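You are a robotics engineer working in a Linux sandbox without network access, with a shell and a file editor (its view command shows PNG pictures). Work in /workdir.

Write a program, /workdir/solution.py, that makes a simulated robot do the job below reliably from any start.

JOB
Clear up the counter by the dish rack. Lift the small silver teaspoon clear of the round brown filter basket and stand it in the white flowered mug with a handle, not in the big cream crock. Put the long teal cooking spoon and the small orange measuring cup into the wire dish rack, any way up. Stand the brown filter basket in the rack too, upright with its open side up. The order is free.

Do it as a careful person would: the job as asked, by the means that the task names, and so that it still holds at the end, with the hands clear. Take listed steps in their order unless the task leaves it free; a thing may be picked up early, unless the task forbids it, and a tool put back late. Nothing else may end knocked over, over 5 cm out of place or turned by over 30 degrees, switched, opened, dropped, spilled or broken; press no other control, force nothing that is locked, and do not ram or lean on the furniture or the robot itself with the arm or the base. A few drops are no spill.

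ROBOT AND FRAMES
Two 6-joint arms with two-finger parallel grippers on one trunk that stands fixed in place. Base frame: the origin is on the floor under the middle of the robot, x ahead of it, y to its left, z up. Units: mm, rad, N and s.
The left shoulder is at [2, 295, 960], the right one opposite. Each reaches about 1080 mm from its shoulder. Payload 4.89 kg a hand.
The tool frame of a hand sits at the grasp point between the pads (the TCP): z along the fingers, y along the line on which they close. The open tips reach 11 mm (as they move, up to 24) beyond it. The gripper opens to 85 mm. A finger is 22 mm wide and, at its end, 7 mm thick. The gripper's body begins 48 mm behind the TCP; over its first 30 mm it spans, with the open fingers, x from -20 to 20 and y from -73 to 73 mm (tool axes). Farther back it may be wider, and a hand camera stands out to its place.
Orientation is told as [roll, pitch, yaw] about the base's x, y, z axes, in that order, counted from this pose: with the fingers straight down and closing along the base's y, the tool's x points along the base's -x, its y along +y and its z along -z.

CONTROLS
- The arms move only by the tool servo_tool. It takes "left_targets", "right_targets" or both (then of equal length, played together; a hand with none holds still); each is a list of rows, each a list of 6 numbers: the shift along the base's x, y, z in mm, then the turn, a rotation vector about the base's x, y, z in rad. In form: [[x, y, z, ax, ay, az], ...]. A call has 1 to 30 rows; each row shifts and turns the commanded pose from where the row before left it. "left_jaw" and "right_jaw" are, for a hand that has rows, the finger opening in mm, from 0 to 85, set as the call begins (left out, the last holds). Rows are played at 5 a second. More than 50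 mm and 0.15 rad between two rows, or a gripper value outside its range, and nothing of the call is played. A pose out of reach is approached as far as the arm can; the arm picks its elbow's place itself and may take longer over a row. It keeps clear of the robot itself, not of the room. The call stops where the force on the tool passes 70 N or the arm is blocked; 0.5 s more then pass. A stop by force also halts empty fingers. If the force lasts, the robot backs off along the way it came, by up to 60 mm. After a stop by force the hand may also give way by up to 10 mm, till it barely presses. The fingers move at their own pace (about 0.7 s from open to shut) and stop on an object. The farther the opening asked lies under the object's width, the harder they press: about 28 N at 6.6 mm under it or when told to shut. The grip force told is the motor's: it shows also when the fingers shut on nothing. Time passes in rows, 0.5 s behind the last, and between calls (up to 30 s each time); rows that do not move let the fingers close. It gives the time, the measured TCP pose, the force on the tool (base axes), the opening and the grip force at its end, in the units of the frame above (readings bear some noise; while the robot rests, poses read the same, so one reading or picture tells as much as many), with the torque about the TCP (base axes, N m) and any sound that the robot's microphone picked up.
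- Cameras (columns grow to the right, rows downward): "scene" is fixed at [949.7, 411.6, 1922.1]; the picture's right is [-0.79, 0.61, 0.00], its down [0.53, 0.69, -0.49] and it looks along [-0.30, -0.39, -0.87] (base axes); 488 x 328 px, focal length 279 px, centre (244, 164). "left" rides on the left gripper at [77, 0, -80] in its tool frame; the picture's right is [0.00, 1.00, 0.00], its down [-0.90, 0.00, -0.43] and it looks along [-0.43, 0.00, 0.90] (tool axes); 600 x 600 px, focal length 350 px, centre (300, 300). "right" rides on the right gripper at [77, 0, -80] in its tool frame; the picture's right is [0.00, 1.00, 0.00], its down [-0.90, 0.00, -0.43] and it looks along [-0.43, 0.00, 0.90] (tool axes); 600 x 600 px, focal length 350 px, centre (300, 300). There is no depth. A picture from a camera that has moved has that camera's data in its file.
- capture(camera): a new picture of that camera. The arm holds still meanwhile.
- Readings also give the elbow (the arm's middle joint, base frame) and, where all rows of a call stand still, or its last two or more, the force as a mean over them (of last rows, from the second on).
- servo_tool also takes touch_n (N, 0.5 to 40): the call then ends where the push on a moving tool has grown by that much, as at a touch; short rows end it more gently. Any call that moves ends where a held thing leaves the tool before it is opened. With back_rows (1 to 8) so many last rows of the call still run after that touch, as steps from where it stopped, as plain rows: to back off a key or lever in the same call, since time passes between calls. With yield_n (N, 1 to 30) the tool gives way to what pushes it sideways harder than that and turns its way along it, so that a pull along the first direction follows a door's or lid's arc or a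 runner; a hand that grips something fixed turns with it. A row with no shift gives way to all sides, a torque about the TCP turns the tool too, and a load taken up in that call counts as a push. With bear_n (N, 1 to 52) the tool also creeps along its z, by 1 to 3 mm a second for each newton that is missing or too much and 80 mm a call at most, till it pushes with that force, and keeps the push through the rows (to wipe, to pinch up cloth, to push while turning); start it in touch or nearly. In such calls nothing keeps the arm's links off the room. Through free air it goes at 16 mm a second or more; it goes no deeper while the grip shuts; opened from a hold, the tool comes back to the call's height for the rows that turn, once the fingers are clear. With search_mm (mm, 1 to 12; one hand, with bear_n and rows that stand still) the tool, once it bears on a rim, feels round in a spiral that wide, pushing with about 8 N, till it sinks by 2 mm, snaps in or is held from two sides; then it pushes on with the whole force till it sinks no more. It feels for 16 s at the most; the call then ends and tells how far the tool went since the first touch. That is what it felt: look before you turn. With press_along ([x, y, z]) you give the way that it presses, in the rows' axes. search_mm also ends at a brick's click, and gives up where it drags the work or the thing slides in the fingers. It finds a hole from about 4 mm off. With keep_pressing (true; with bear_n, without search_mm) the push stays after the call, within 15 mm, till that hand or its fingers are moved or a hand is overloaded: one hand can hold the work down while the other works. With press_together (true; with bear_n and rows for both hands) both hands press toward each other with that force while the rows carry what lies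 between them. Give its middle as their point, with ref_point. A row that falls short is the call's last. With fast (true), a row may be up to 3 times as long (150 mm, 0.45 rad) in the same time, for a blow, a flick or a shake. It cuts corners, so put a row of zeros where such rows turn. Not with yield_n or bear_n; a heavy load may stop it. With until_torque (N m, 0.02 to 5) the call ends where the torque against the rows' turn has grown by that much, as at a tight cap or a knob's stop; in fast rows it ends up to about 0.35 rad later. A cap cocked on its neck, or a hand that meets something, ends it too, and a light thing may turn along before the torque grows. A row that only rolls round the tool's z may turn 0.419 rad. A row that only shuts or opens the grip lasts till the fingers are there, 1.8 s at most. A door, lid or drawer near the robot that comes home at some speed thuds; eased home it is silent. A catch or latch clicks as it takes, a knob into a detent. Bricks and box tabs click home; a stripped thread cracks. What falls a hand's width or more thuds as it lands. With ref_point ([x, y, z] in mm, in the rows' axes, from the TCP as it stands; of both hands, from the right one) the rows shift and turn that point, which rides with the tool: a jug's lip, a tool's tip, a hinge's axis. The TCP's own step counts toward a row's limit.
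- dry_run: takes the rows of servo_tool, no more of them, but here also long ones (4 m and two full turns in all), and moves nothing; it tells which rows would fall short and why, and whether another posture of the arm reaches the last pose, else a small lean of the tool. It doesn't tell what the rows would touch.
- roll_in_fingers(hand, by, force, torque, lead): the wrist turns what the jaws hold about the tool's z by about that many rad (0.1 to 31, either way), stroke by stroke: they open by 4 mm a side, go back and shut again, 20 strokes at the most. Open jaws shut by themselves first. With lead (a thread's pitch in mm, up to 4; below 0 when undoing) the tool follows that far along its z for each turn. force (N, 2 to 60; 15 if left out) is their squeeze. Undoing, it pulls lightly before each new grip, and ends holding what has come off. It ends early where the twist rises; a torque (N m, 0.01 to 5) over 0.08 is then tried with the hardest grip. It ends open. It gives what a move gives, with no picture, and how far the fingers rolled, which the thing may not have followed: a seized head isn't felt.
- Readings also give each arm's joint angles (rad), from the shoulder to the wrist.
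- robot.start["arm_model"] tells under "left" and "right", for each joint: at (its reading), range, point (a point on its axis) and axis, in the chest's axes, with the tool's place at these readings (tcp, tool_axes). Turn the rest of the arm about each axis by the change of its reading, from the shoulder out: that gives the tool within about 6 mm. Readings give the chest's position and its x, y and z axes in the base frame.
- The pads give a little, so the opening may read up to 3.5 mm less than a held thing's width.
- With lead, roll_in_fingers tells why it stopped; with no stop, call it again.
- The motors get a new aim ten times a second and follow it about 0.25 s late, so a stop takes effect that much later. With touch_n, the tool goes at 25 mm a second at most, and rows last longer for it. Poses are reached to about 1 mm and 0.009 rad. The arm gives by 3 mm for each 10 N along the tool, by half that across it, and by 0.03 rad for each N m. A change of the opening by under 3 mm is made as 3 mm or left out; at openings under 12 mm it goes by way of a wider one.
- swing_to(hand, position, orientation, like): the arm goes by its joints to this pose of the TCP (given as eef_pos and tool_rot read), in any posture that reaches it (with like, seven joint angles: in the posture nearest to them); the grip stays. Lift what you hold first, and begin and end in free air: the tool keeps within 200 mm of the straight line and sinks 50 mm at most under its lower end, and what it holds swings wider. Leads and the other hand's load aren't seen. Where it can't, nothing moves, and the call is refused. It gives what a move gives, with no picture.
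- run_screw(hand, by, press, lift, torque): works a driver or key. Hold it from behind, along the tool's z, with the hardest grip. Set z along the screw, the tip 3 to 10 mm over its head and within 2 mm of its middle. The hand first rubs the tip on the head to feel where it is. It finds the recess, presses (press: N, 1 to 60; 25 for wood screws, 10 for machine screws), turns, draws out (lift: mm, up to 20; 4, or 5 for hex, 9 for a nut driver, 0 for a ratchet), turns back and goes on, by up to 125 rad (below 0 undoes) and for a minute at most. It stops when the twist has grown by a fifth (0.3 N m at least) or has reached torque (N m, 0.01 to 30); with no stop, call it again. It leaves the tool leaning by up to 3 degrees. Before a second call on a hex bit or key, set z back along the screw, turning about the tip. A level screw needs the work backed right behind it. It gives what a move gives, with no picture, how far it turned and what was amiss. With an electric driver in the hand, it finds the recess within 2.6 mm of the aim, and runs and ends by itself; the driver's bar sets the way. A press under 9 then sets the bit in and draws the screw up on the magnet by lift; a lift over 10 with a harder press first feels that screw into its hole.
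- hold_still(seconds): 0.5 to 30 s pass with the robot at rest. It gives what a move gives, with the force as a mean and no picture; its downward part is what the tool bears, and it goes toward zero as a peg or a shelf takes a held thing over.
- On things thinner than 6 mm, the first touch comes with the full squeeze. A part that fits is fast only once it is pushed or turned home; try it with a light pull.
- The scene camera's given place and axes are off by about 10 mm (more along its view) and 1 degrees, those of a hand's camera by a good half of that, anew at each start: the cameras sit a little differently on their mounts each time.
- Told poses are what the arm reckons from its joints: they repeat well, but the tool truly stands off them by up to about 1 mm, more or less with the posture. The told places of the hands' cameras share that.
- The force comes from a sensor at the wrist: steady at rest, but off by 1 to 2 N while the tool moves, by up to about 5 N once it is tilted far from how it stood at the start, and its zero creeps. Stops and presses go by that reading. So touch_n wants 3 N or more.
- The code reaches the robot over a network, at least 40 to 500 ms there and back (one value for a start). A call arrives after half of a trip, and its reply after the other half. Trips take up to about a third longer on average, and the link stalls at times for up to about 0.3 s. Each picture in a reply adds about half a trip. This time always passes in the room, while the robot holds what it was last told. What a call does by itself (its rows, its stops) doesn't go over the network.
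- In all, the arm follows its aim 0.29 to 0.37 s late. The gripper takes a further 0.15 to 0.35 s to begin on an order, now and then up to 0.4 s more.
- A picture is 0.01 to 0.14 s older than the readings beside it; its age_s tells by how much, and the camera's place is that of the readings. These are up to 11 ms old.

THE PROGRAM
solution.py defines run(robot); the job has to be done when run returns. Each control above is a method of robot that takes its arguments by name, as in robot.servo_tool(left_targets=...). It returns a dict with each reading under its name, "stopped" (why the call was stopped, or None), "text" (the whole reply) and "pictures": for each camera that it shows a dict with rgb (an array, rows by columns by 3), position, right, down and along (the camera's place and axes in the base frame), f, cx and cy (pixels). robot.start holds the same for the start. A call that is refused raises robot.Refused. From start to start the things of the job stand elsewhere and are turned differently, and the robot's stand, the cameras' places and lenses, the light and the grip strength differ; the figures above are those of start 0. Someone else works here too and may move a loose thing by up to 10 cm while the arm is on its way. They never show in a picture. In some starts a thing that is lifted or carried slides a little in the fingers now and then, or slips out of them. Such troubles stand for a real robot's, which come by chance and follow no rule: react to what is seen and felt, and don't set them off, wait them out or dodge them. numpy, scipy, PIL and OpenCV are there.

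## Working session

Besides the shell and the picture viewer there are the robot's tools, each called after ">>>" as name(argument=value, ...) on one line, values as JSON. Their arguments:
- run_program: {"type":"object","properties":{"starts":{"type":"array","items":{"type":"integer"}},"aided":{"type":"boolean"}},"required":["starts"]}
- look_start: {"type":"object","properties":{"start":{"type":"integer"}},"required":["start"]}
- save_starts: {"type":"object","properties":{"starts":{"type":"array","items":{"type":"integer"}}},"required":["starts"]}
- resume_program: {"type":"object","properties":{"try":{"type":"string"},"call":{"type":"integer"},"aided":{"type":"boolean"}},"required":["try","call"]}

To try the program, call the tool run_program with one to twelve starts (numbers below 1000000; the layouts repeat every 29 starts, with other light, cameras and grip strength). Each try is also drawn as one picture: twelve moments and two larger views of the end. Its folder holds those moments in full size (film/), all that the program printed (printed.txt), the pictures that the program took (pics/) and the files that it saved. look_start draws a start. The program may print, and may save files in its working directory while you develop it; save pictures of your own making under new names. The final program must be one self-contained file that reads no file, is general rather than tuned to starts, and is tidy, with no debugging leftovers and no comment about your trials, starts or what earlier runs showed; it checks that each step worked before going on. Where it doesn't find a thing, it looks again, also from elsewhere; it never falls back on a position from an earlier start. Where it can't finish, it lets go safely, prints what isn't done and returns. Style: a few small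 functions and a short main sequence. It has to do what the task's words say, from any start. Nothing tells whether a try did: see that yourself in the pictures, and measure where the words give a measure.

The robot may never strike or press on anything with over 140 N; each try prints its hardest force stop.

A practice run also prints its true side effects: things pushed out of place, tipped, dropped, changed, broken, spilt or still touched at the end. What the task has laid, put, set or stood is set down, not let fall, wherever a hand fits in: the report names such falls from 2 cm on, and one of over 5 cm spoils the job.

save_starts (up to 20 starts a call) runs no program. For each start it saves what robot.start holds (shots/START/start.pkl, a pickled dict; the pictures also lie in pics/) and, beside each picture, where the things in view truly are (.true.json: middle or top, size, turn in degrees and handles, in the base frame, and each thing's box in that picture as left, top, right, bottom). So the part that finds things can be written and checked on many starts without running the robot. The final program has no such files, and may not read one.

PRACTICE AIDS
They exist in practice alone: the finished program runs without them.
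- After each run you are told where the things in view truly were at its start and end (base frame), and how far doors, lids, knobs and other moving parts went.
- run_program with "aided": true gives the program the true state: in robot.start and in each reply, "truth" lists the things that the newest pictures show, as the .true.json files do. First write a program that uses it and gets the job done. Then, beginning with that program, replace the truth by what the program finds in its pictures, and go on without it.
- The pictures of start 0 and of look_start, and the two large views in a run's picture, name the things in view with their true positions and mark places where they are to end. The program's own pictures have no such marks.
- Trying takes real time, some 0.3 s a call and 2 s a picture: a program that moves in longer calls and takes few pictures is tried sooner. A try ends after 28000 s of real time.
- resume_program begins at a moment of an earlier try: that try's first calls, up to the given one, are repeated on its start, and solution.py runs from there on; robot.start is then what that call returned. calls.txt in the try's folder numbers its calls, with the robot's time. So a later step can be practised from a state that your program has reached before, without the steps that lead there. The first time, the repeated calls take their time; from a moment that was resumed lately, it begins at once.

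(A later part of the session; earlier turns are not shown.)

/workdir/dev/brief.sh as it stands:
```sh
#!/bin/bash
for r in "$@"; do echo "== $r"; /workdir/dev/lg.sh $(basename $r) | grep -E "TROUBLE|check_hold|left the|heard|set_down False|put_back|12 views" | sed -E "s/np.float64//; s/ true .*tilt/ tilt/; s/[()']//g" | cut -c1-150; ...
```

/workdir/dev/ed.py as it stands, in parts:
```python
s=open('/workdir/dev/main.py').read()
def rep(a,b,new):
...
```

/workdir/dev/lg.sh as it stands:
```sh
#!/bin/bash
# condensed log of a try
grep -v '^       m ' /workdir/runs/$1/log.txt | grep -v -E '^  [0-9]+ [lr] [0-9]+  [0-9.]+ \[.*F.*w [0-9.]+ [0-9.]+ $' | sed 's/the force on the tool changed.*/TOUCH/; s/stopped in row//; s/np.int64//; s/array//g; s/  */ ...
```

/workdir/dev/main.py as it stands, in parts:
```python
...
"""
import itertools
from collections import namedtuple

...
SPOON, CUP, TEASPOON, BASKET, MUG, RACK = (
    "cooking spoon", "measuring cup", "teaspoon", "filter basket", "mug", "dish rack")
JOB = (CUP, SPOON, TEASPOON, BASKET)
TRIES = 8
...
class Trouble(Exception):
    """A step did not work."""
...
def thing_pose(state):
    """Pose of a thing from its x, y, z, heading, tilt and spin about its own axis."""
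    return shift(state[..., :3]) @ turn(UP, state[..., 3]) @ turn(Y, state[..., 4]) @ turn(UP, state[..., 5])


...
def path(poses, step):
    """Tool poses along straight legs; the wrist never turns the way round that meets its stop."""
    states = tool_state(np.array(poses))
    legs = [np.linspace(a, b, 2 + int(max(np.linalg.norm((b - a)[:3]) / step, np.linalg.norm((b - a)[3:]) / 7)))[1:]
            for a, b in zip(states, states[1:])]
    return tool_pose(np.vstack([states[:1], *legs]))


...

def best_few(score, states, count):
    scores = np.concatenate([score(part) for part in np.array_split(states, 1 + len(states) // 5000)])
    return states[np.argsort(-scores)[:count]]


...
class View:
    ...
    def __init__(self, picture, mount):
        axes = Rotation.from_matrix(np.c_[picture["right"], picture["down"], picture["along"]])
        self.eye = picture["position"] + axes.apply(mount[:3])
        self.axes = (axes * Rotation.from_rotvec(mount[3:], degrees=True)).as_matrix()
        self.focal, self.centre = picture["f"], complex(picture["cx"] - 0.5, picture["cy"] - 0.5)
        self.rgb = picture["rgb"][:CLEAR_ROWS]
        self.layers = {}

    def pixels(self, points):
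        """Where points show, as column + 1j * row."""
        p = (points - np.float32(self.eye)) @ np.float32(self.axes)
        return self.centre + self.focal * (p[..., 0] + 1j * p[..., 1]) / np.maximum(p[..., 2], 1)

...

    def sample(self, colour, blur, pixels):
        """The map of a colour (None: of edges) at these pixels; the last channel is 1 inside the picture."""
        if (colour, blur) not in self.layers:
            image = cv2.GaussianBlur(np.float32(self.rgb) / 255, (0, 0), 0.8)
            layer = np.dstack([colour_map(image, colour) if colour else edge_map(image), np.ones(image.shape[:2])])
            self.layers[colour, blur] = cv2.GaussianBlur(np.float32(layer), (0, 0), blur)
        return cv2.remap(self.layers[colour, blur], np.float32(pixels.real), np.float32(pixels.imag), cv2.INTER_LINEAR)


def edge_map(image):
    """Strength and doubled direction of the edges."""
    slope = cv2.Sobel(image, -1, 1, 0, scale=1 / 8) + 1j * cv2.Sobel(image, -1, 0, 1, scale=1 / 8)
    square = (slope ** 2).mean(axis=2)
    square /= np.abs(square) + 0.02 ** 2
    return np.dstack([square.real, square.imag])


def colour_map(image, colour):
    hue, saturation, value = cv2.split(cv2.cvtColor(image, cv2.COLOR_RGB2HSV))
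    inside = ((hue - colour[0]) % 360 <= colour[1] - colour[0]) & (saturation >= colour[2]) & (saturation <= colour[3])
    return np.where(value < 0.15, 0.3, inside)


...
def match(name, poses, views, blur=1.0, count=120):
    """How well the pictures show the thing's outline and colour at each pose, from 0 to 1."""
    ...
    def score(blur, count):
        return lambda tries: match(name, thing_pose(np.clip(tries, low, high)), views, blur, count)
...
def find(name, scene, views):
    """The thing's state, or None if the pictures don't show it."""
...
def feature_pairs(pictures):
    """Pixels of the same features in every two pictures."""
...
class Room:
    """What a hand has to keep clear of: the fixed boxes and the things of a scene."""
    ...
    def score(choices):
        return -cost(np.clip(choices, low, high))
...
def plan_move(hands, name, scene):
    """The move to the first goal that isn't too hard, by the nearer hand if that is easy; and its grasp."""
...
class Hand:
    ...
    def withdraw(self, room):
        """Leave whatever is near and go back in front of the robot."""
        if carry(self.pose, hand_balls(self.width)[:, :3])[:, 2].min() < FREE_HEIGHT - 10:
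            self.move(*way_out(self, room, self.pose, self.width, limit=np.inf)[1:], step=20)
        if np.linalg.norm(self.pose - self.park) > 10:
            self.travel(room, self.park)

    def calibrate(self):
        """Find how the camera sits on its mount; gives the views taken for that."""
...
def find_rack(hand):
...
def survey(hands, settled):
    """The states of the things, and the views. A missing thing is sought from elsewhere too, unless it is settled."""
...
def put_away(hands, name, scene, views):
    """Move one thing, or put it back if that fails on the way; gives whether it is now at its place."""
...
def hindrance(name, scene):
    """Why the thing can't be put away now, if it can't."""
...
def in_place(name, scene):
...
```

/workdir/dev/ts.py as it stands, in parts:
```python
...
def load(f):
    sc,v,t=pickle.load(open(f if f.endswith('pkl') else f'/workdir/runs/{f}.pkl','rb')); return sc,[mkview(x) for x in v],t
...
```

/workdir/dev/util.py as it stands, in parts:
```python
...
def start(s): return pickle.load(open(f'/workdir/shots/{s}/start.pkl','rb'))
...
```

```bash
cd /workdir; sed -n 620,900p dev/main.py
```

```text
        pose = shift(self.reading[f"{self.side}_eef_pos"])
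        pose[:3, :3] = Rotation.from_euler("xyz", self.reading[f"{self.side}_tool_rot"]).as_matrix()
        return pose @ turn(Y, 180.0)

    @property
    def width(self):
        return self.reading[f"{self.side}_width"]

    def look(self):
        return self.robot.capture(camera=self.side)["pictures"][self.side]

    def grip(self, jaw):
        self.reading = self.robot.servo_tool(**{f"{self.side}_targets": [[0] * 6], f"{self.side}_jaw": jaw})

    def move(self, *goals, step=35, **options):
        """Go through the poses, or as far as a touch if touch_n is given; gives the mm left to the last."""
        poses = path([self.pose, *goals], step)
        turns = Rotation.from_matrix(poses[:, :3, :3])
        rows = np.c_[np.diff(poses[:, :3, 3], axis=0), (turns[1:] * turns[:-1].inv()).as_rotvec()]
        for first in range(0, len(rows), 30):
            self.reading = self.robot.servo_tool(**{f"{self.side}_targets": rows[first:first + 30].tolist()}, **options)
            stop = self.reading["stopped"]
            if self.load is not None and ("left the tool" in (stop or "") or self.width < 0.5):
                self.load = None
                raise Trouble("it slipped out of the fingers")
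            if stop:
                break
        self.trail += list(poses[:np.linalg.norm(poses - self.pose, axis=(1, 2)).argmin()])
        if stop and "touch_n" not in options:
            raise Trouble(stop)
        return np.linalg.norm((self.pose - goals[-1])[:3, 3])

    def travel(self, room, goal):
        """Go to a pose in free air, by a detour if need be; gives the mm left to it."""
        detours = [shift([-back, 0, up]) for back in (0, 60, 140) for up in (0, 50)]
        routes = [[self.pose, detour @ self.pose, detour @ goal, goal] for detour in detours]
        return self.move(*easiest(self, room, routes, self.width, self.load)[1:])

    def enter(self, room, route):
        """Go in by a way out, up to its last stretch; gives whether the way was free."""
        return self.travel(room, route[-1]) < 10 and self.move(route[2], route[1], step=8, touch_n=7) < 6

    def feel(self, goal, beyond=0):
        """Go straight to a pose or so far beyond it, but stop at a touch; gives the mm left to the pose."""
        way = unit((goal - self.pose)[:3, 3])
        return self.move(shift(beyond * way) @ goal, step=2, touch_n=4) - beyond

    def let_go(self, jaw):
        self.load = None
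        self.grip(jaw)

    def withdraw(self, room):
        """Leave whatever is near and go back in front of the robot."""
        if carry(self.pose, hand_balls(self.width)[:, :3])[:, 2].min() < FREE_HEIGHT - 10:
            self.move(*way_out(self, room, self.pose, self.width, limit=np.inf)[1:], step=20)
        if np.linalg.norm(self.pose - self.park) > 10:
            self.travel(room, self.park)

    def calibrate(self):
        """Find how the camera sits on its mount; gives the views taken for that."""
        pictures = [self.robot.start["pictures"][self.side]]
        stands = np.array([[540, 0, 1250, 0, 18, 0], [540, -70, 1210, 22, -4, 60], [540, 70, 1210, -22, -4, -60],
                           [500, 60, 1290, -6, -17, 0], [590, -60, 1220, 5, -22, 0], [620, 0, 1180, 0, -8, 0]], float)
        for extra in range(3):
            for stand in stands + rng.uniform(-10, 10, stands.shape) * extra:
                self.move(tool_pose(stand + [0, 250 * self.sign, 0, 0, 0, 0]), step=45)
                pictures.append(self.look())
            self.mount, agreeing = fit_mount(pictures)
            if agreeing > 300:
                self.move(self.park)
                return [View(picture, self.mount) for picture in pictures]
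        raise Trouble(f"the {self.side} camera could not be calibrated")

    def watch(self, room, eyes, target):
        """Views of the target from the given places."""
        views = []
        for eye in eyes:
            self.travel(room, aim(eye, target))
            views.append(View(self.look(), self.mount))
        return views


def find_rack(hand):
    for _ in range(3):
        views = hand.calibrate()
        count = 20000
        states = np.c_[rng.uniform([800, -50], [1100, 320], (count, 2)), np.full(count, COUNTER),
                       rng.normal(0, 4, count), np.zeros((count, 2))]
        state, score = fit(RACK, states, views)
        if score > MODELS[RACK].seen:
            return state
    raise Trouble("the dish rack was not found")


def survey(hands, settled):
    """The states of the things, and the views. A missing thing is sought from elsewhere too, unless it is settled."""
    scene, views = {RACK: settled[RACK]}, []
    for stray in (0, 35):
        for hand in hands:
            eyes, target = (np.add(points, scene[RACK][:3]) for points in SURVEY[hand.side])
            views += hand.watch(Room(scene), eyes + stray * rng.uniform([-2, -1, -1], [0, 1, 0], eyes.shape), target)
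            hand.withdraw(Room(scene))
        scene[RACK], _ = fit(RACK, scene[RACK] + rng.normal(0, 15, (3000, 6)) * [1, 1, 0, 0.1, 0, 0], views)
        for name in (MUG, BASKET, CUP, SPOON, TEASPOON):
            if name not in scene and (state := find(name, scene, views)) is not None:
                scene[name] = state
        if len({**settled, **scene}) == len(MODELS):
            break
    return {**settled, **scene}, views


def look_closely(hand, name, state, views):
    """Check that the thing is still there, if the camera sees its place; gives how far off it was reckoned."""
    close = View(hand.look(), hand.mount)
    in_sight = close.sample(None, 1.0, close.pixels(carry(thing_pose(state[None]), MODELS[name].skin)))[..., -1].mean()
    if in_sight > 0.33 and fit(name, state[None], [close])[1] < MODELS[name].seen:
        raise Trouble("it is no longer where it was")
    return (fit(name, state[None], views + 2 * [close])[0] - state)[:3]


def pick_up(move, scene, views, grasp):
    """Take the thing and lift it into free air; gives the grasp that the hand really has."""
    hand, name, grip, goal = move
    route = way_out(hand, Room(scene), thing_pose(scene[name]) @ grasp, grip.jaw)
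    lift = way_out(hand, Room(scene, name, goal.height), route[0], grip.widths[1], load_of(name, grasp))
    hand.grip(grip.jaw)
    if not hand.enter(Room(scene), route):
        raise Trouble("something is in the way")
    nudge = shift(look_closely(hand, name, scene[name], views) + UP)
    short = hand.feel(nudge @ route[0])
    if short < 16:
        hand.move(shift(-min(short, 2) * UP) @ hand.pose)  # bear lightly on what the thing lies on
        hand.grip(0)
    if not grip.widths[0] < hand.width < grip.widths[1]:
        hand.let_go(grip.jaw)
        hand.move(*route[1:], step=20)
        raise Trouble("the fingers did not get hold of it")
    grasp = np.linalg.inv(nudge @ thing_pose(scene[name])) @ hand.pose
    hand.load, hand.trail = load_of(name, grasp), []
    hand.move(*lift[1:], step=15)
    return grasp


def check_hold(move, other, scene, grasp):
    """With the other hand's camera, see how a spoon now sits in the fingers, and where its mug stands."""
    name, tool, pinch = move.name, move.hand.pose, shift(move.grip.depth * UP)
    target = np.r_[(tool[:2, 3] + move.goal.middle[:2]) / 2, FREE_HEIGHT]
    eyes = target + np.array([[-290, 260, 150], [-210, 400, 200]]) * [1, other.sign, 1]
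    views = other.watch(Room(scene, without=name), eyes, target)
    if name == TEASPOON:
        mug = find(MUG, scene, views)
        if mug is None:
            raise Trouble("the mug is no longer where it was")
        if np.linalg.norm((mug - scene[MUG])[:2]) > 8:
            scene[MUG] = mug
    swings = rng.normal(0, rng.choice([12, 60], 30000))
    grasps = grasp @ pinch @ shift(rng.normal(0, [3, 0, 3], (len(swings), 3))) @ turn(Y, swings) @ np.linalg.inv(pinch)
    scores = match(name, tool @ np.linalg.inv(grasps), views) * (1 - np.abs(swings) / 300)
    return grasps[scores.argmax()] if scores.max() > 0.7 * MODELS[name].seen else grasp


def set_down(move, room, grasp):
    """Lower the held thing until it rests at its goal and let go, unless it meets something too early."""
    hand, jaw, place = move.hand, move.grip.jaw, plan_place(move, room, grasp)
    route = way_out(hand, room, place, jaw, hand.load)
    rests = hand.enter(room, route) and hand.feel(place, beyond=40) < 25
    if rests:
        hand.let_go(jaw)
    hand.move(*[pose for pose in route[1:-1] if pose[2, 3] > hand.pose[2, 3]], route[-1], step=20)
    return rests


def put_back(hand, jaw):
    """Carry the held thing back the way it came, and let go where it rests."""
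    hand.move(*hand.trail[:0:-1], shift(10 * UP) @ hand.trail[0], step=6, touch_n=12)
    hand.feel(shift((COUNTER - hand.pose[2, 3]) * UP) @ hand.pose)
    hand.let_go(jaw)


def put_away(hands, name, scene, views):
    """Move one thing, or put it back if that fails on the way; gives whether it is now at its place."""
    move, grasp = plan_move(hands, name, scene)
    hand, room = move.hand, Room(scene, name, move.goal.height)
    try:
        grasp = pick_up(move, scene, views, grasp)
        for _ in range(3):
            if name in (SPOON, TEASPOON) and move.goal.final:
                hand.travel(room, way_out(hand, room, plan_place(move, room, grasp), move.grip.jaw, hand.load)[-1])
                grasp = check_hold(move, hands[hand is hands[0]], scene, grasp)
                hand.load, room = load_of(name, grasp), Room(scene, name)
                move = move._replace(goal=next(goal for goal in goals(name, scene) if goal.final))
            if set_down(move, room, grasp):
                return move.goal.final
        raise Trouble("something is in the way")
    finally:
        if hand.load is not None:
            put_back(hand, move.grip.jaw)


def hindrance(name, scene):
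    """Why the thing can't be put away now, if it can't."""
    missing = [needed for needed in (name, MUG)[:1 + (name == TEASPOON)] if needed not in scene]
    if missing:
        return f"the {missing[0]} was not found"
    if name == BASKET and TEASPOON in scene:
        offset = (scene[TEASPOON] - scene[BASKET])[:3]
        if np.hypot(*offset[:2]) < 50 and offset[2] > -20:
            return "the teaspoon is still on it"
    return None


def in_place(name, scene):
    if name not in scene or (name == TEASPOON and MUG not in scene):
        return False
    pose = thing_pose(scene[name])
    points = carry(pose, MODELS[name].skin)
    if name == TEASPOON:
        tip = points[points[:, 2].argmin()]
        return np.linalg.norm((tip - scene[MUG][:3])[:2]) < 40 and tip[2] < MUG_FLOOR + 25 and abs(pose[2, 2]) > 0.6
    x, y, z = carry(np.linalg.inv(thing_pose(scene[RACK])), points).T
    inside = np.abs(x).max() < 205 and np.abs(y).max() < 150 and z.min() < 30 and z.mean() < 70
    return inside and (name != BASKET or pose[2, 2] > 0.96)


def run(robot):
    hands = [Hand(robot, "left"), Hand(robot, "right")]
    tries, set_down_well, todo = dict.fromkeys(JOB, 0), set(), list(JOB)
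    try:
        scene = {RACK: find_rack(hands[0])}
        hands[1].calibrate()
        while True:
            scene, views = survey(hands, {name: scene[name] for name in scene if name not in (MUG, *todo)})
            todo = [name for name in JOB if name not in set_down_well or not in_place(name, scene)]
            choices = [name for name in todo if tries[name] < TRIES]
            if not choices:
                break
            name = min(choices, key=lambda name: (bool(hindrance(name, scene)), tries[name] // 4))
            set_down_well.discard(name)
            tries[name] += 1
            try:
                if hindrance(name, scene):
                    tries[name] += 3
                    raise Trouble(hindrance(name, scene))
                if put_away(hands, name, scene, views):
                    set_down_well.add(name)
            except Trouble as trouble:
                print(f"{name}: {trouble}")
            for hand in hands:
                hand.withdraw(Room(scene, without=name))
    except (Trouble, robot.Refused) as trouble:
        print(f"stopped: {trouble}")
    print("not done: " + ", ".join(todo) if todo else "done")
```

```bash
cd /workdir; ls runs | tail -15; dev/brief.sh runs/023_start117 runs/023_start123; for s in 121 125 127 116; do echo == $s; ls runs/023_start$s; tail -5 runs/023_start$s/printed.txt; done; cat dev/sim.py; cat dev/tail.py; cat dev/ts.py; free -m; cat /sys/fs/cgroup/memory.max /sys/fs/cgroup/memory.peak /sys/fs/cgroup/memory.events 2>/dev/null
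```

```text
021_start114
021_start115
022_start10
023_start116
023_start117
023_start118
023_start119
023_start120
023_start121
023_start122
023_start123
023_start124
023_start125
023_start126
023_start127
== runs/023_start117
check_hold swing, -26.0,  tilt 32, [18.3, -0.2, 8.8], [15.4, -0.2, 8.2], [10.9, 0.2, 18.7] t 1.3
check_hold swing, 3.0,  tilt 77, [55.2, -0.7, 34.7], [61.6, -0.7, 27. ], [54.3, 0.5, 31.9] t 2.4
 teaspoon [ 732.2 -385. 966.4 27.1 22. 203.9] 0.24 true [729.0, -385.0, 967.0] yaw 142.0 tilt 70 t 18.9
 teaspoon [ 731.7 -384.9 967.5 28.1 21.7 203.8] 0.24 true [729.0, -385.0, 967.0] yaw 142.0 tilt 70
== runs/023_start123
check_hold swing, -16.0,  tilt 3, [11.7, -0.3, 13.3], [14.6, -0.3, 9.5], [12. , 0.5, 14.9] t 1.3
check_hold swing, 13.0,  tilt 85, [61.8, 2.1, 36.4], [62.7, 2.1, 18.8], [60.1, 1. , 33.5] t 2.3
 teaspoon [ 781.8 -427.6 962.5 5.2 26.9 178.9] 0.21 true [782.0, -429.0, 964.0] yaw 96.0 tilt 63 t 18.8
 teaspoon [ 782.2 -427.8 962.1 5.2 27.2 177.8] 0.21 true [782.0, -429.0, 964.0] yaw 96.0 tilt 63
== 121
calls.txt
close02.pkl
film
film.png
log.txt
pics
printed.txt
solution.py
survey01.pkl
== 125
calls.txt
film
film.png
log.txt
pics
printed.txt
solution.py
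== 127
calls.txt
close02.pkl
film
film.png
log.txt
pics
printed.txt
solution.py
survey01.pkl
survey03.pkl
== 116
close02.pkl
log.txt
pics
printed.txt
solution.py
survey01.pkl
survey03.pkl
measuring cup: it is no longer where it was
"kinematic dry test of the planner over layouts"
import sys,time,os; sys.path.insert(0,'/workdir/dev')
import util, data, main
from main import *
np.set_printoptions(precision=0,suppress=True,linewidth=220)
def scene_of(s):
    T=util.truth(s); o=util.off(s)
    return {RACK:np.r_[o[:2]+[945,135],900,0,0,0],MUG:np.r_[data.mugc(T['mug'])[:2],947.5,T['mug']['yaw'],0,0],
      BASKET:np.r_[T['coffee filter basket']['centre'][:2],932.5,0,0,0],CUP:np.r_[T['quarter cup measure']['centre'][:2],917.5,0,0,0],
      SPOON:np.r_[T['cooking spoon']['centre'],93,90,180],TEASPOON:np.r_[T['teaspoon']['centre'][:2],966.5,90,90,180]}
class Rb: 
    def __init__(s,n): s.start=util.start(n)
def worst(h,room,route,jaw,load=None): return room.strain(h,path(route,12)[1:],jaw,load).max()
def step(H,n,sc,o):
    t=time.time(); m,g=plan_move(H,n,sc); h=m.hand; j=m.grip.jaw; P=thing_pose(sc[n])@g; full,rest=Room(sc),Room(sc,n,m.goal.height); G=plan_place(m,rest,g); L=load_of(n,g)
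    print('  ',n[:8],h.side[0],'FINAL' if m.goal.final else 'aside',j,tool_state(P)-o,tool_state(G)-o,np.array([full.strain(h,P,j),rest.strain(h,G,j,L)]),end=' ')
    r1=way_out(h,full,P,j); r2=way_out(h,rest,P,m.grip.widths[1],L); r3=way_out(h,rest,G,j,L)
    print(np.array([worst(h,full,r1,j),worst(h,rest,r2,m.grip.widths[1],L),worst(h,rest,r3,j,L),min(worst(h,rest,[r2[-1],d@r2[-1],d@r3[-1],r3[-1]],j,L) for d in [shift([-b,0,u]) for b in (0,60,140) for u in (0,50)])]),round(time.time()-t))
    Q=G@np.linalg.inv(g); sc[n]=np.r_[Q[:3,3],Rotation.from_matrix(Q[:3,:3]).as_euler('ZYZ',degrees=True)]
    if n==SPOON and not m.goal.final: sc[n][2]=916
    return m.goal.final
if __name__=='__main__':
  for s in map(int,sys.argv[1:]):
    sc=scene_of(s); rb=Rb(s); H=[Hand(rb,'left'),Hand(rb,'right')]; o=np.r_[util.off(s),0,0,0]
    print(s,o[:2])
    for n in [n for n in JOB if n[:2] in os.environ.get('N','co me te fi')]:
        try:
            for k in range(3):
                if step(H,n,sc,o): break
        except Trouble as e: print('TROUBLE',n,e)


# ================= development wrapper (not part of the final program)
import time, pickle, traceback
np.set_printoptions(precision=1, suppress=True, linewidth=200)
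_LOG = open("log.txt", "w")
_TRUTH = {}
_TN = {"cooking spoon": SPOON, "quarter cup measure": CUP, "teaspoon": TEASPOON, "coffee filter basket": BASKET, "mug": MUG}
def log(*a): print(*a, file=_LOG, flush=True)
class _Proxy:
    def __init__(s, r): s.r = r; s.start = r.start; s.Refused = r.Refused; s.n = 0; s.hook = None
    def capture(s, **k):
        s.n += 1; l = s.r.capture(**k)
        for t in l.get("truth", []):
            if t["name"] in _TN: _TRUTH[_TN[t["name"]]] = t
        return l
    def servo_tool(s, **k):
        s.n += 1
        l = s.r.servo_tool(**k); h = "left" if "left_targets" in k else "right"
        p = shift(l[h + "_eef_pos"]); p[:3, :3] = Rotation.from_euler("xyz", l[h + "_tool_rot"]).as_matrix()
        log(" ", s.n, h[0], len(k[h + "_targets"]), {a: b for a, b in k.items() if "targets" not in a} or "", l["clock"], tool_state(p @ turn(Y, 180.0)),
            "F", l[h + "_contact_force"], "w", l[h + "_width"], l[h + "_gripper_force"], (l["stopped"] or "")[:70], *[x for x in l["text"].split("\n") if "heard" in x])
        if s.hook: l = s.hook(s, h, k, l) or l
        return l
def _wrap(name, show):
    f = globals()[name]
    def g(*a, **k):
        t = time.process_time()
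        try: r = f(*a, **k)
        except Trouble as e:
            log(name, "TROUBLE", e); raise
        log(name, show(r, *a, **k), "t", round(time.process_time() - t, 1)); return r
    globals()[name] = g
_SURVEYS = []
def _pack(views): return [(v.eye, v.axes, v.focal, v.centre, cv2.imencode(".png", v.rgb)[1].tobytes()) for v in views]
def _save(kind, sc, views):
    _SURVEYS.append(kind); pickle.dump((dict(sc), _pack(views), dict(_TRUTH)), open(f"{kind}{len(_SURVEYS):02d}.pkl", "wb"))
def _true(n):
    t = _TRUTH.get(n); return f" true {t['centre']} yaw {t.get('yaw')} tilt {t.get('tilt')}" if t else ""
def _show_survey(r, *a):
    sc, views = r; _save("survey", sc, views)
    out = f"#{len(_SURVEYS)} {len(views)} views" + "".join(f"\n     {n} {q} {_match(n, thing_pose(q[None]), views)[0]:.2f}{_true(n)}" for n, q in sc.items())
    _TRUTH.clear(); return out
_VIEWS = []
_init = View.__init__
def _new(s, p, m):
    _init(s, p, m); _VIEWS.append(s); del _VIEWS[:-4]
View.__init__ = _new
def _keep(name, kind, count, scene):
    f = globals()[name]
    def g(*a):
        try: return f(*a)
        finally: _save(kind, scene(*a), _VIEWS[-count:]); log("saved", kind, len(_SURVEYS))
    globals()[name] = g
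_keep("look_closely", "close", 1, lambda h, n, st, v: {n: st})
_keep("check_hold", "overmug", 2, lambda m, o, sc, g: {**sc, "hand": m.hand.pose, "grasp": g, "name": m.name, "grip": tuple(m.grip)})
_wrap("survey", _show_survey)
_wrap("fit_mount", lambda r, *a: r)
_wrap("find_rack", lambda r, *a: r)
_wrap("plan_grasp", lambda r, m, sc: (m.hand.side, m.name, m.goal.final, m.grip.jaw, np.round(r[1]), tool_state(thing_pose(sc[m.name]) @ r[0])))
_wrap("plan_place", lambda r, *a: tool_state(r))
_wrap("look_closely", lambda r, h, n, *a: (r, _true(n)))
_wrap("pick_up", lambda r, m, sc, v, g: (r - g)[:3, 3])
_wrap("check_hold", lambda r, h, o, sc, g: ("swing", np.degrees(Rotation.from_matrix((np.linalg.inv(g) @ r)[:3, :3]).as_rotvec()[1]).round(), _true(h.name), np.linalg.inv(r)[:3, 3], np.linalg.inv(g)[:3, 3], carry(np.linalg.inv(h.hand.pose), np.array([_TRUTH.get(h.name, {}).get("centre", [0, 0, 0])]))[0]))
_wrap("set_down", lambda r, *a, **k: r)
_wrap("put_back", lambda r, *a, **k: "")
_match = match
def match(name, poses, views, blur=1.0, count=120):
    r = _match(name, poses, views, blur, count)
    if len(poses) == 1 and blur == 1.0: log("       m", name, len(views), poses[0, :3, 3], poses[0, :3, 2].round(2).tolist(), round(float(r[0]), 2))
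    return r
_run = run
_HOOK = None
def run(robot):
    p = _Proxy(robot); p.hook = _HOOK; _run(p)
"teaspoon dataset"
import sys,pickle,glob; sys.path.insert(0,'/workdir/dev')
from sv import *
def load(f):
    sc,v,t=pickle.load(open(f if f.endswith('pkl') else f'/workdir/runs/{f}.pkl','rb')); return sc,[mkview(x) for x in v],t
def seeds_near(T,n=6000):
    c=np.array(T['centre']); st=np.c_[c+rng.normal(0,2.5,(n,3)),rng.uniform(-180,180,n),90-T['tilt']+rng.normal(0,2,n),rng.uniform(0,360,n)]
    return st
               total        used        free      shared  buff/cache   available
Mem:            3984         356        3664          13         175        3628
Swap:              0           0           0
```

```bash
cd /workdir; for s in 116 118 119 120 121 122 124 125 126 127; do echo == $s; tail -2 runs/023_start$s/log.txt | cut -c1-200; ls -la --time-style=full-iso runs/023_start$s/log.txt runs/023_start$s/solution.py | awk '{print $7,$9}'; done; dmesg 2>/dev/null | tail -20; cat dev/sv.py | head -30; ls -la --time-style=full-iso runs/023_start117/log.txt runs/023_start123/log.txt; df -h /workdir /tmp
```

```text
== 116
     cooking spoon [693.4  97.4 912.2  93.1  90.3 180. ] 0.67 true [695.0, 97.0, 911.0] yaw -177.0 tilt 0
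     teaspoon [ 859.4 -142.8  968.7   91.1   89.3  180. ] 0.32 true [860.0, -141.0, 969.0] yaw 180.0 tilt 0 t 64.5
00:47:14.320798596 runs/023_start116/log.txt
00:32:37.243534351 runs/023_start116/solution.py
== 118
       m measuring cup 6 [910.  172.5 930.6] [0.02, -0.0, 1.0] 0.66
       m cooking spoon 6 [697.5 147.8 910. ] [-0.05, 1.0, -0.02] 0.71
00:47:17.524798713 runs/023_start118/log.txt
00:31:57.918103725 runs/023_start118/solution.py
== 119
       m cooking spoon 6 [694.5  98.7 910.7] [-0.05, 1.0, -0.01] 0.7
       m teaspoon 6 [ 735.6 -324.8  973.7] [-0.3, -0.19, 0.94] 0.06
00:47:05.088798258 runs/023_start119/log.txt
00:31:57.805141591 runs/023_start119/solution.py
== 120
       m filter basket 6 [ 859.9 -190.7  932.6] [-0.03, -0.01, 1.0] 0.53
       m measuring cup 6 [915.2  73.  930.3] [0.01, -0.01, 1.0] 0.62
00:46:58.872798031 runs/023_start120/log.txt
00:31:54.073420054 runs/023_start120/solution.py
== 121
       m filter basket 6 [861.4 -90.5 931.6] [-0.02, -0.03, 1.0] 0.55
       m filter basket 6 [861.5 -90.5 931.5] [-0.03, -0.03, 1.0] 0.55
00:40:49.580784534 runs/023_start121/log.txt
00:31:19.281408317 runs/023_start121/solution.py
== 122
       m measuring cup 6 [903.4 175.6 931.2] [-0.02, -0.0, 1.0] 0.64
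       m measuring cup 6 [903.2 175.7 931.4] [0.0, -0.02, 1.0] 0.64
00:41:36.816786260 runs/023_start122/log.txt
00:31:19.089534549 runs/023_start122/solution.py
== 124
       m filter basket 6 [ 810.1 -141.8  931.6] [-0.04, -0.02, 1.0] 0.51
       m measuring cup 6 [864.7 124.9 931.1] [0.01, -0.02, 1.0] 0.64
00:41:35.752786221 runs/023_start124/log.txt
00:31:57.711413507 runs/023_start124/solution.py
== 125
       m teaspoon 6 [ 915.3 -189.2  969.1] [0.0, 1.0, -0.01] 0.27
       m teaspoon 6 [ 876.2 -201.5  958.3] [-0.61, 0.18, 0.77] 0.14
00:35:49.576773569 runs/023_start125/log.txt
00:32:36.156780355 runs/023_start125/solution.py
== 126
       m measuring cup 6 [914.2 130.  932.2] [0.01, -0.03, 1.0] 0.66
       m cooking spoon 6 [694.3  99.2 913.7] [-0.06, 1.0, -0.01] 0.65
00:41:39.624786363 runs/023_start126/log.txt
00:31:19.157277735 runs/023_start126/solution.py
== 127
     teaspoon [ 910.5 -142.6  968.    90.6   90.   180. ] 0.35 true [910.0, -142.0, 969.0] yaw 180.0 tilt 0 t 26.5
plan_grasp ('left', 'cooking spoon', False, 21, np.float64(33.0), array([741.4,  82.6, 921. ,   0.5, -18.7, -86.6])) t 6.8
00:37:46.240777833 runs/023_start127/log.txt
00:31:15.881053510 runs/023_start127/solution.py
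"helpers for saved surveys"
import sys,pickle; sys.path.insert(0,'/workdir/dev')
import main; from main import *
np.set_printoptions(precision=1,suppress=True,linewidth=200)
def mkview(t):
    v=View.__new__(View); v.eye,v.axes,v.focal,v.centre,v.rgb=t; v.layers={}
    if isinstance(v.rgb,bytes): v.rgb=cv2.imdecode(np.frombuffer(v.rgb,np.uint8),1)
    return v
def surveys(d):
    return [(sc,[mkview(t) for t in vs]) for sc,vs in pickle.load(open(f'/workdir/runs/{d}/surveys.pkl','rb'))]
def crop(v,p,r=70,k=3,things=()):
    c=v.pixels(np.float32(p)); im=cv2.resize(v.rgb,None,fx=k,fy=k,interpolation=cv2.INTER_CUBIC)
    for n,st in things:
        for q in v.pixels(outline_from(v.eye,n,np.float32(thing_pose(st[None])),100)[0][0]): cv2.circle(im,(int((q.real+.5)*k),int((q.imag+.5)*k)),1,(255,0,255),-1)
    return cv2.getRectSubPix(im,(2*r*k,2*r*k),(float(c.real*k),float(c.imag*k)))[::-1,::-1]
def save(name,ims,cols):
    h,w=ims[0].shape[:2]; ims=list(ims)+[np.zeros_like(ims[0])]*(-len(ims)%cols)
    cv2.imwrite(name,np.vstack([np.hstack(ims[i:i+cols]) for i in range(0,len(ims),cols)])[...,::-1])
-rw-r--r-- 1 agent agent 24840 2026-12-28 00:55:19.492816328 +0000 runs/023_start117/log.txt
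-rw-r--r-- 1 agent agent 24738 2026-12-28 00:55:49.728817434 +0000 runs/023_start123/log.txt
Filesystem      Size  Used Avail Use% Mounted on
/dev/vda        252G  3.8G   78G   5% /
/dev/vda        252G  3.8G   78G   5% /
```

```bash
cd /workdir; cat > dev/mem.py <<'E'
import sys,time,resource,pickle,glob,tracemalloc; sys.path.insert(0,'/workdir/dev')
from ts import *
import util,sim
def rss(): return resource.getrusage(resource.RUSAGE_SELF).ru_maxrss//1024
print('base',rss())
tracemalloc.start()
def rep(n,t): print(n,'maxrss',rss(),'py peak',tracemalloc.get_traced_memory()[1]>>20,'cur',tracemalloc.get_traced_memory()[0]>>20,'t',round(time.time()-t,1)); tracemalloc.reset_peak()
sc,views,T=load('023_start117/survey01'); s={RACK:sc[RACK]}
for n in (MUG,BASKET,CUP,SPOON,TEASPOON):
    t=time.time(); s[n]=find(n,s,views); rep(n,t)
rb=sim.Rb(1); H=[Hand(rb,'left'),Hand(rb,'right')]
t=time.time(); plan_move(H,TEASPOON,s); rep('plan',t)
t=time.time(); match(TEASPOON,thing_pose(np.tile(s[TEASPOON],(30000,1))),views[:2]); rep('hold',t)
t=time.time(); pics=[rb.start['pictures']['left']]*7; feature_pairs(pics); rep('sift',t)
E
python3 dev/mem.py
```

```text
base 92
mug maxrss 202 py peak 87 cur 74 t 5.1
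filter basket maxrss 235 py peak 120 cur 103 t 6.2
measuring cup maxrss 264 py peak 148 cur 131 t 6.6
cooking spoon maxrss 291 py peak 173 cur 160 t 4.7
teaspoon maxrss 332 py peak 208 cur 188 t 3.3
plan maxrss 353 py peak 216 cur 191 t 13.3
hold maxrss 718 py peak 551 cur 191 t 1.4
sift maxrss 718 py peak 199 cur 191 t 3.1
```

```bash
cd /workdir; cat dev/ed.py; cat > /tmp/e.py <<'E'
import sys; sys.path.insert(0,'/workdir/dev')
p='/workdir/dev/main.py'; s=open(p).read()
def rep(a,b):
    global s
    assert s.count(a)==1,(s.count(a),a); s=s.replace(a,b)
rep("import itertools\n","import functools\nimport itertools\n")
rep('''def best_few(score, states, count):
    scores = np.concatenate([score(part) for part in np.array_split(states, 1 + len(states) // 5000)])
    return states[np.argsort(-scores)[:count]]
''','''def in_parts(score, states):
    """Scores of many states, reckoned a part at a time to save memory."""
    return np.concatenate([score(part) for part in np.array_split(states, 1 + len(states) // 2000)])


def best_few(score, states, count):
    return states[np.argsort(-in_parts(score, states))[:count]]
''')
rep('''        self.layers = {}
''','')
rep('''    def sample(self, colour, blur, pixels):
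        """The map of a colour (None: of edges) at these pixels; the last channel is 1 inside the picture."""
        if (colour, blur) not in self.layers:
            image = cv2.GaussianBlur(np.float32(self.rgb) / 255, (0, 0), 0.8)
            layer = np.dstack([colour_map(image, colour) if colour else edge_map(image), np.ones(image.shape[:2])])
            self.layers[colour, blur] = cv2.GaussianBlur(np.float32(layer), (0, 0), blur)
        return cv2.remap(self.layers[colour, blur], np.float32(pixels.real), np.float32(pixels.imag), cv2.INTER_LINEAR)
''','''    @functools.lru_cache(maxsize=30)
    def layer(self, colour, blur):
        """The blurred map of a colour (None: of edges); the last channel is 1 inside the picture."""
        image = cv2.GaussianBlur(np.float32(self.rgb) / 255, (0, 0), 0.8)
        maps = np.dstack([colour_map(image, colour) if colour else edge_map(image), np.ones(image.shape[:2])])
        return cv2.GaussianBlur(np.float32(maps), (0, 0), blur)

    def sample(self, colour, blur, pixels):
        return cv2.remap(self.layer(colour, blur), np.float32(pixels.real), np.float32(pixels.imag), cv2.INTER_LINEAR)
''')
rep('''    scores = match(name, tool @ np.linalg.inv(grasps), views) * (1 - np.abs(swings) / 300)
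''','''    scores = in_parts(lambda part: match(name, tool @ np.linalg.inv(part), views), grasps) * (1 - np.abs(swings) / 300)
''')
rep('''    """Move one thing, or put it back if that fails on the way; gives whether it is now at its place."""
''','''    """Move one thing, or put it back if that fails on the way; gives whether it is now at its place."""
    if reason := hindrance(name, scene):
        raise Trouble(reason)
''')
s=s[:s.index("def run(robot):")]+'''def attempt(hands, name, scene, views):
    """Try once to move the thing, then bring the hands back; gives whether it was set down at its place."""
    placed = False
    try:
        placed = put_away(hands, name, scene, views)
    except Trouble as trouble:
        print(f"{name}: {trouble}")
    for hand in hands:
        hand.withdraw(Room(scene, without=name))
    return placed


def run(robot):
    hands = [Hand(robot, "left"), Hand(robot, "right")]
    todo, tries, placed = list(JOB), dict.fromkeys(JOB, 0), dict.fromkeys(JOB, False)
    try:
        scene = {RACK: find_rack(hands[0])}
        hands[1].calibrate()
        while True:
            scene, views = survey(hands, {name: scene[name] for name in scene if name not in (MUG, *todo)})
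            todo = [name for name in JOB if not (placed[name] and in_place(name, scene))]
            choices = [name for name in todo if tries[name] < TRIES]
            if not choices:
                break
            name = min(choices, key=lambda name: (bool(hindrance(name, scene)), tries[name] // 4))
            tries[name] += 4 if hindrance(name, scene) else 1
            placed[name] = attempt(hands, name, scene, views)
    except (Trouble, robot.Refused) as trouble:
        print(f"stopped: {trouble}")
    print("not done: " + ", ".join(todo) if todo else "done")
'''
open(p,'w').write(s)
E
python3 /tmp/e.py; sed -i 's/^t=time.time(); match(TEASPOON,thing_pose(np.tile(s\[TEASPOON\],(30000,1))),views\[:2\])/t=time.time(); in_parts(lambda p:match(TEASPOON,p,views[:2]),thing_pose(np.tile(s[TEASPOON],(30000,1))))/' dev/mem.py; python3 dev/mem.py; awk 'length>120' dev/main.py | wc -l; python3 -m pyflakes dev/main.py 2>&1 | head
```

```text
s=open('/workdir/dev/main.py').read()
def rep(a,b,new):
    global s
    i=s.index(a); j=s.index(b,i) if b else len(s); s=s[:i]+new+s[j:]
def sub(a,b):
    global s
    assert s.count(a)==1,(a,s.count(a)); s=s.replace(a,b)
def done(): open('/workdir/dev/main.py','w').write(s)
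base 93
mug maxrss 206 py peak 85 cur 62 t 6.4
filter basket maxrss 237 py peak 97 cur 62 t 6.7
measuring cup maxrss 237 py peak 85 cur 62 t 6.6
cooking spoon maxrss 237 py peak 85 cur 62 t 5.0
teaspoon maxrss 237 py peak 89 cur 67 t 3.3
plan maxrss 237 py peak 83 cur 70 t 9.8
hold maxrss 237 py peak 96 cur 70 t 0.9
sift maxrss 298 py peak 78 cur 70 t 2.3
0
python3.13: No module named pyflakes
```

```bash
cd /workdir; cp dev/main.py dev/main_v6.py; cp dev/main.py solution.py; python3 -c "import solution; print('ok')"
```

```text
ok
```

>>> run_program(starts=[203,204,205,206,207,208], aided=false)

```text
start 203: the program ran to its end; ended at 643 s after 218 calls; force stops 0; side effects: none; picture: runs/024_start203/film.png
truly, at the start (base frame, mm): teaspoon middle [860.0, -142.0, 969.0], turned 180.0 degrees; mug middle [795.0, -367.0, 948.0], turned 134.0 degrees; cooking spoon middle [695.0, 97.0, 911.0], turned -177.0 degrees; dish rack top [905.0, 135.0, 911.0], turned 180.0 degrees; coffee filter basket middle [860.0, -140.0, 933.0], turned 180.0 degrees; quarter cup measure middle [659.0, -188.0, 918.0], turned 90.0 degrees
truly, at the end (base frame, mm): teaspoon middle [822.0, -376.0, 965.0], turned 118.0 degrees; mug middle [795.0, -367.0, 948.0], turned 134.0 degrees; cooking spoon middle [892.0, 204.0, 919.0], turned -84.0 degrees; dish rack top [905.0, 135.0, 911.0], turned 180.0 degrees; coffee filter basket middle [828.0, 78.0, 945.0], turned 162.0 degrees; quarter cup measure middle [916.0, 127.0, 930.0], turned 136.0 degrees
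truly, parts that move: glass cupboard left door turns from 0 (shut) to 95 (open) degrees: 0 at the start, 0 to 0 on the way, 0 at the end; towel drawer slides from 0 (shut) to 402 (open) mm: -0 at the start, -0 to -0 on the way, -0 at the end
cooking spoon: it slipped out of the fingers
done

start 204: the program ran to its end; ended at 576 s after 194 calls; force stops 0; side effects: none; picture: runs/024_start204/film.png
truly, at the start (base frame, mm): teaspoon middle [810.0, -141.0, 969.0], turned 180.0 degrees; mug middle [726.0, -380.0, 948.0], turned 46.0 degrees; cooking spoon middle [645.0, 97.0, 911.0], turned -177.0 degrees; dish rack top [855.0, 135.0, 911.0], turned 180.0 degrees; coffee filter basket middle [810.0, -140.0, 933.0], turned 180.0 degrees; quarter cup measure middle [674.0, -138.0, 918.0], turned 81.0 degrees
truly, at the end (base frame, mm): teaspoon middle [730.0, -391.0, 966.0], turned 105.0 degrees; mug middle [726.0, -380.0, 948.0], turned 46.0 degrees; cooking spoon middle [837.0, 198.0, 919.0], turned -83.0 degrees; dish rack top [855.0, 135.0, 911.0], turned 180.0 degrees; coffee filter basket middle [779.0, 80.0, 945.0], turned 156.0 degrees; quarter cup measure middle [867.0, 125.0, 930.0], turned 126.0 degrees; glass cupboard left door middle [838.0, -326.0, 1459.0], turned to 0.0 degrees (shut 0.0, open 95.0); peppercorns jar middle [615.0, -620.0, 943.0], turned -150.0 degrees
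truly, parts that move: glass cupboard left door turns from 0 (shut) to 95 (open) degrees: 0 at the start, 0 to 0 on the way, 0 at the end
done

start 205: the program ran to its end; ended at 698 s after 228 calls; force stops 0; side effects: none; picture: runs/024_start205/film.png
truly, at the start (base frame, mm): teaspoon middle [860.0, -92.0, 969.0], turned 180.0 degrees; mug middle [745.0, -289.0, 948.0], turned 157.0 degrees; cooking spoon middle [695.0, 147.0, 911.0], turned -177.0 degrees; dish rack top [905.0, 185.0, 911.0], turned 180.0 degrees; coffee filter basket middle [860.0, -90.0, 933.0], turned 180.0 degrees; quarter cup measure middle [721.0, -119.0, 918.0], turned 39.0 degrees
truly, at the end (base frame, mm): teaspoon middle [773.0, -299.0, 965.0], turned 116.0 degrees; mug middle [745.0, -289.0, 948.0], turned 157.0 degrees; cooking spoon middle [892.0, 260.0, 919.0], turned -87.0 degrees; dish rack top [905.0, 185.0, 911.0], turned 180.0 degrees; coffee filter basket middle [826.0, 130.0, 945.0], turned 151.0 degrees; quarter cup measure middle [906.0, 176.0, 930.0], turned 44.0 degrees; peppercorns jar middle [665.0, -570.0, 943.0], turned -150.0 degrees
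truly, parts that move: glass cupboard left door turns from 0 (shut) to 95 (open) degrees: 0 at the start, 0 to 0 on the way, 0 at the end
measuring cup: it is no longer where it was
done

start 206: the program ran to its end; ended at 585 s after 193 calls; force stops 0; side effects: none; picture: runs/024_start206/film.png
truly, at the start (base frame, mm): teaspoon middle [860.0, -141.0, 969.0], turned 180.0 degrees; mug middle [776.0, -325.0, 948.0], turned 50.0 degrees; cooking spoon middle [695.0, 97.0, 911.0], turned -177.0 degrees; dish rack top [905.0, 135.0, 911.0], turned 180.0 degrees; coffee filter basket middle [860.0, -140.0, 933.0], turned 180.0 degrees; quarter cup measure middle [675.0, -205.0, 918.0], turned -34.0 degrees
truly, at the end (base frame, mm): teaspoon middle [778.0, -337.0, 964.0], turned 101.0 degrees; mug middle [776.0, -325.0, 948.0], turned 50.0 degrees; cooking spoon middle [891.0, 199.0, 919.0], turned -84.0 degrees; dish rack top [905.0, 135.0, 911.0], turned -180.0 degrees; coffee filter basket middle [823.0, 78.0, 945.0], turned 172.0 degrees; quarter cup measure middle [914.0, 125.0, 930.0], turned -31.0 degrees
truly, parts that move: glass cupboard left door turns from 0 (shut) to 95 (open) degrees: 0 at the start, 0 to 0 on the way, 0 at the end
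done

start 207: the program ran to its end; ended at 806 s after 238 calls; force stops 0; side effects: none; picture: runs/024_start207/film.png
truly, at the start (base frame, mm): teaspoon middle [860.0, -192.0, 969.0], turned 180.0 degrees; mug middle [744.0, -435.0, 948.0], turned 160.0 degrees; cooking spoon middle [695.0, 47.0, 911.0], turned -177.0 degrees; dish rack top [905.0, 85.0, 911.0], turned 180.0 degrees; coffee filter basket middle [860.0, -190.0, 933.0], turned 180.0 degrees; quarter cup measure middle [656.0, -260.0, 918.0], turned 119.0 degrees
truly, at the end (base frame, mm): mug middle [744.0, -435.0, 948.0], turned 160.0 degrees; cooking spoon middle [901.0, 151.0, 919.0], turned -83.0 degrees; dish rack top [907.0, 83.0, 911.0], turned -179.0 degrees; coffee filter basket middle [826.0, 28.0, 945.0], turned 165.0 degrees; quarter cup measure middle [917.0, 71.0, 930.0], turned 141.0 degrees
truly, parts that move: glass cupboard left door turns from 0 (shut) to 95 (open) degrees: 0 at the start, 0 to 0 on the way, 0 at the end; towel drawer slides from 0 (shut) to 402 (open) mm: -0 at the start, -0 to -0 on the way, -0 at the end
cooking spoon: it slipped out of the fingers
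filter basket: it is no longer where it was
done

start 208: the program ran to its end; ended at 585 s after 194 calls; force stops 0; side effects: none; picture: runs/024_start208/film.png
truly, at the start (base frame, mm): teaspoon middle [860.0, -91.0, 969.0], turned 180.0 degrees; mug middle [820.0, -291.0, 948.0], turned 156.0 degrees; cooking spoon middle [695.0, 147.0, 911.0], turned -177.0 degrees; dish rack top [905.0, 185.0, 911.0], turned 180.0 degrees; coffee filter basket middle [860.0, -90.0, 933.0], turned 180.0 degrees; quarter cup measure middle [696.0, -287.0, 918.0], turned -127.0 degrees
truly, at the end (base frame, mm): teaspoon middle [852.0, -293.0, 966.0], turned 115.0 degrees; mug middle [820.0, -291.0, 948.0], turned 156.0 degrees; cooking spoon middle [895.0, 252.0, 919.0], turned -83.0 degrees; dish rack top [905.0, 185.0, 911.0], turned 180.0 degrees; coffee filter basket middle [827.0, 127.0, 945.0], turned 178.0 degrees; quarter cup measure middle [906.0, 175.0, 930.0], turned -72.0 degrees; peppercorns jar middle [665.0, -570.0, 943.0], turned -150.0 degrees
truly, parts that move: glass cupboard left door turns from 0 (shut) to 95 (open) degrees: 0 at the start, 0 to 0 on the way, 0 at the end
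done
```

View /workdir/runs/024_start207/film.png

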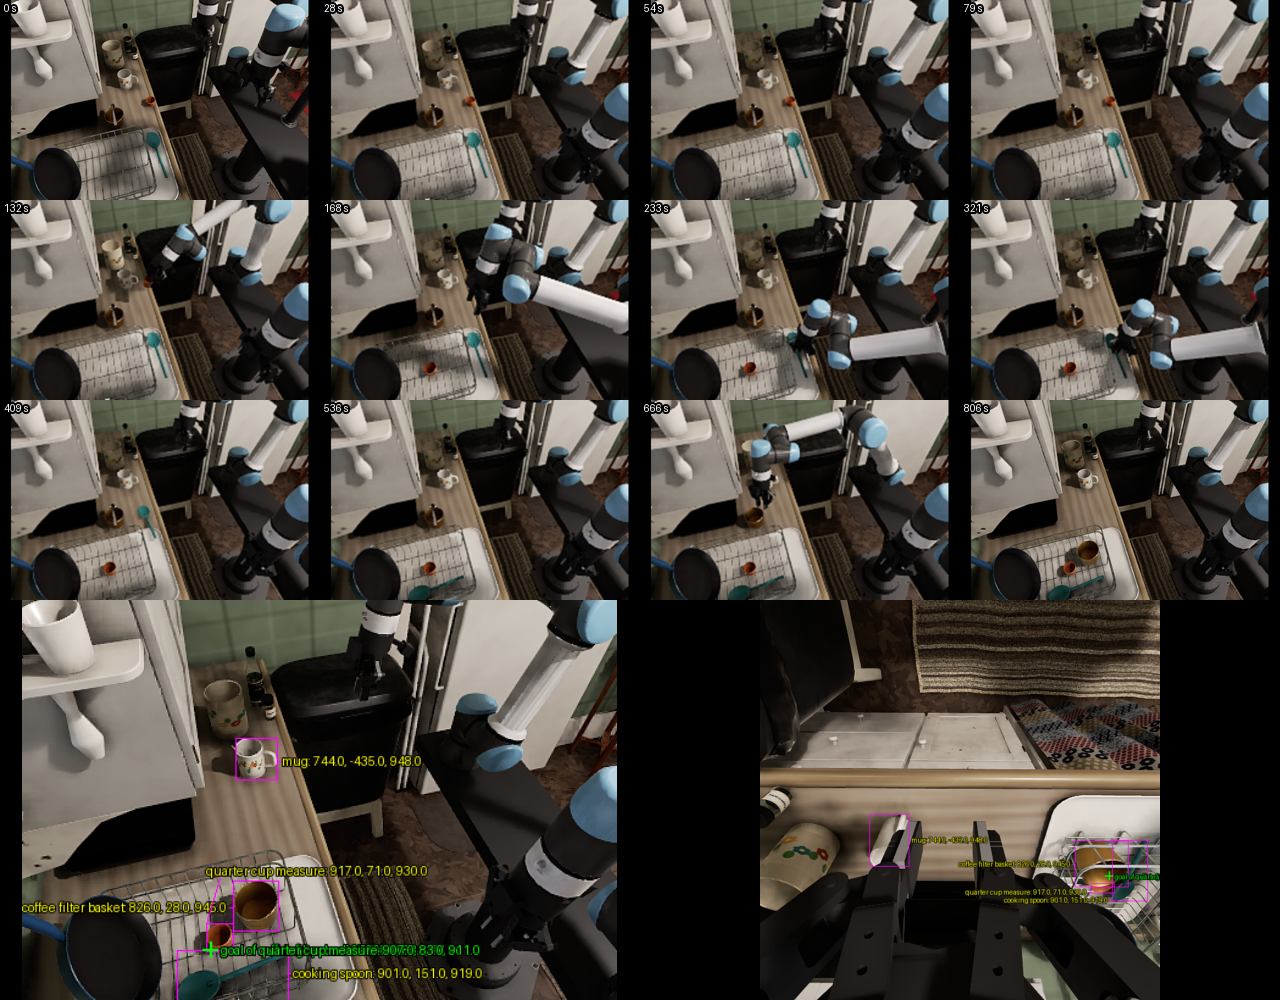

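```bash
cd /workdir; ls runs/024_start207/pics | tail -8; ls runs/024_start207/film; grep -n -i "left the tool\|thud\|heard" runs/024_start207/calls.txt runs/024_start203/calls.txt | cut -c1-300; head -5 runs/024_start207/calls.txt | cut -c1-300
```

```text
272_left.json
272_left.png
275_right.json
275_right.png
277_right.json
277_right.png
279_right.json
279_right.png
00_0s.png
01_28s.png
02_54s.png
03_79s.png
04_132s.png
05_168s.png
06_233s.png
07_321s.png
08_409s.png
09_536s.png
10_666s.png
11_806s.png
1 1.9 s servo_tool
2 2.3 s capture
3 5.4 s servo_tool
4 5.8 s capture
5 11.0 s servo_tool
```

```bash
cd /workdir; cat > dev/last.py <<'E'
"last right/left survey pictures of runs, side by side"
import sys,glob,cv2,numpy as np
rows=[]
for d in sys.argv[1:]:
    r=sorted(glob.glob(d+'/pics/*_right.png'))[-2]; l=sorted(glob.glob(d+'/pics/*_left.png'))[-2]
    im=np.hstack([cv2.imread(f)[:345][::-1,::-1] for f in (l,r)]).copy()
    cv2.putText(im,d[-8:],(5,20),0,0.7,(0,255,255),2); rows.append(im)
cv2.imwrite('/tmp/last.png',np.vstack(rows))
E
python3 dev/last.py runs/024_start207 runs/024_start203 runs/024_start208
```

```text
(no output)
```

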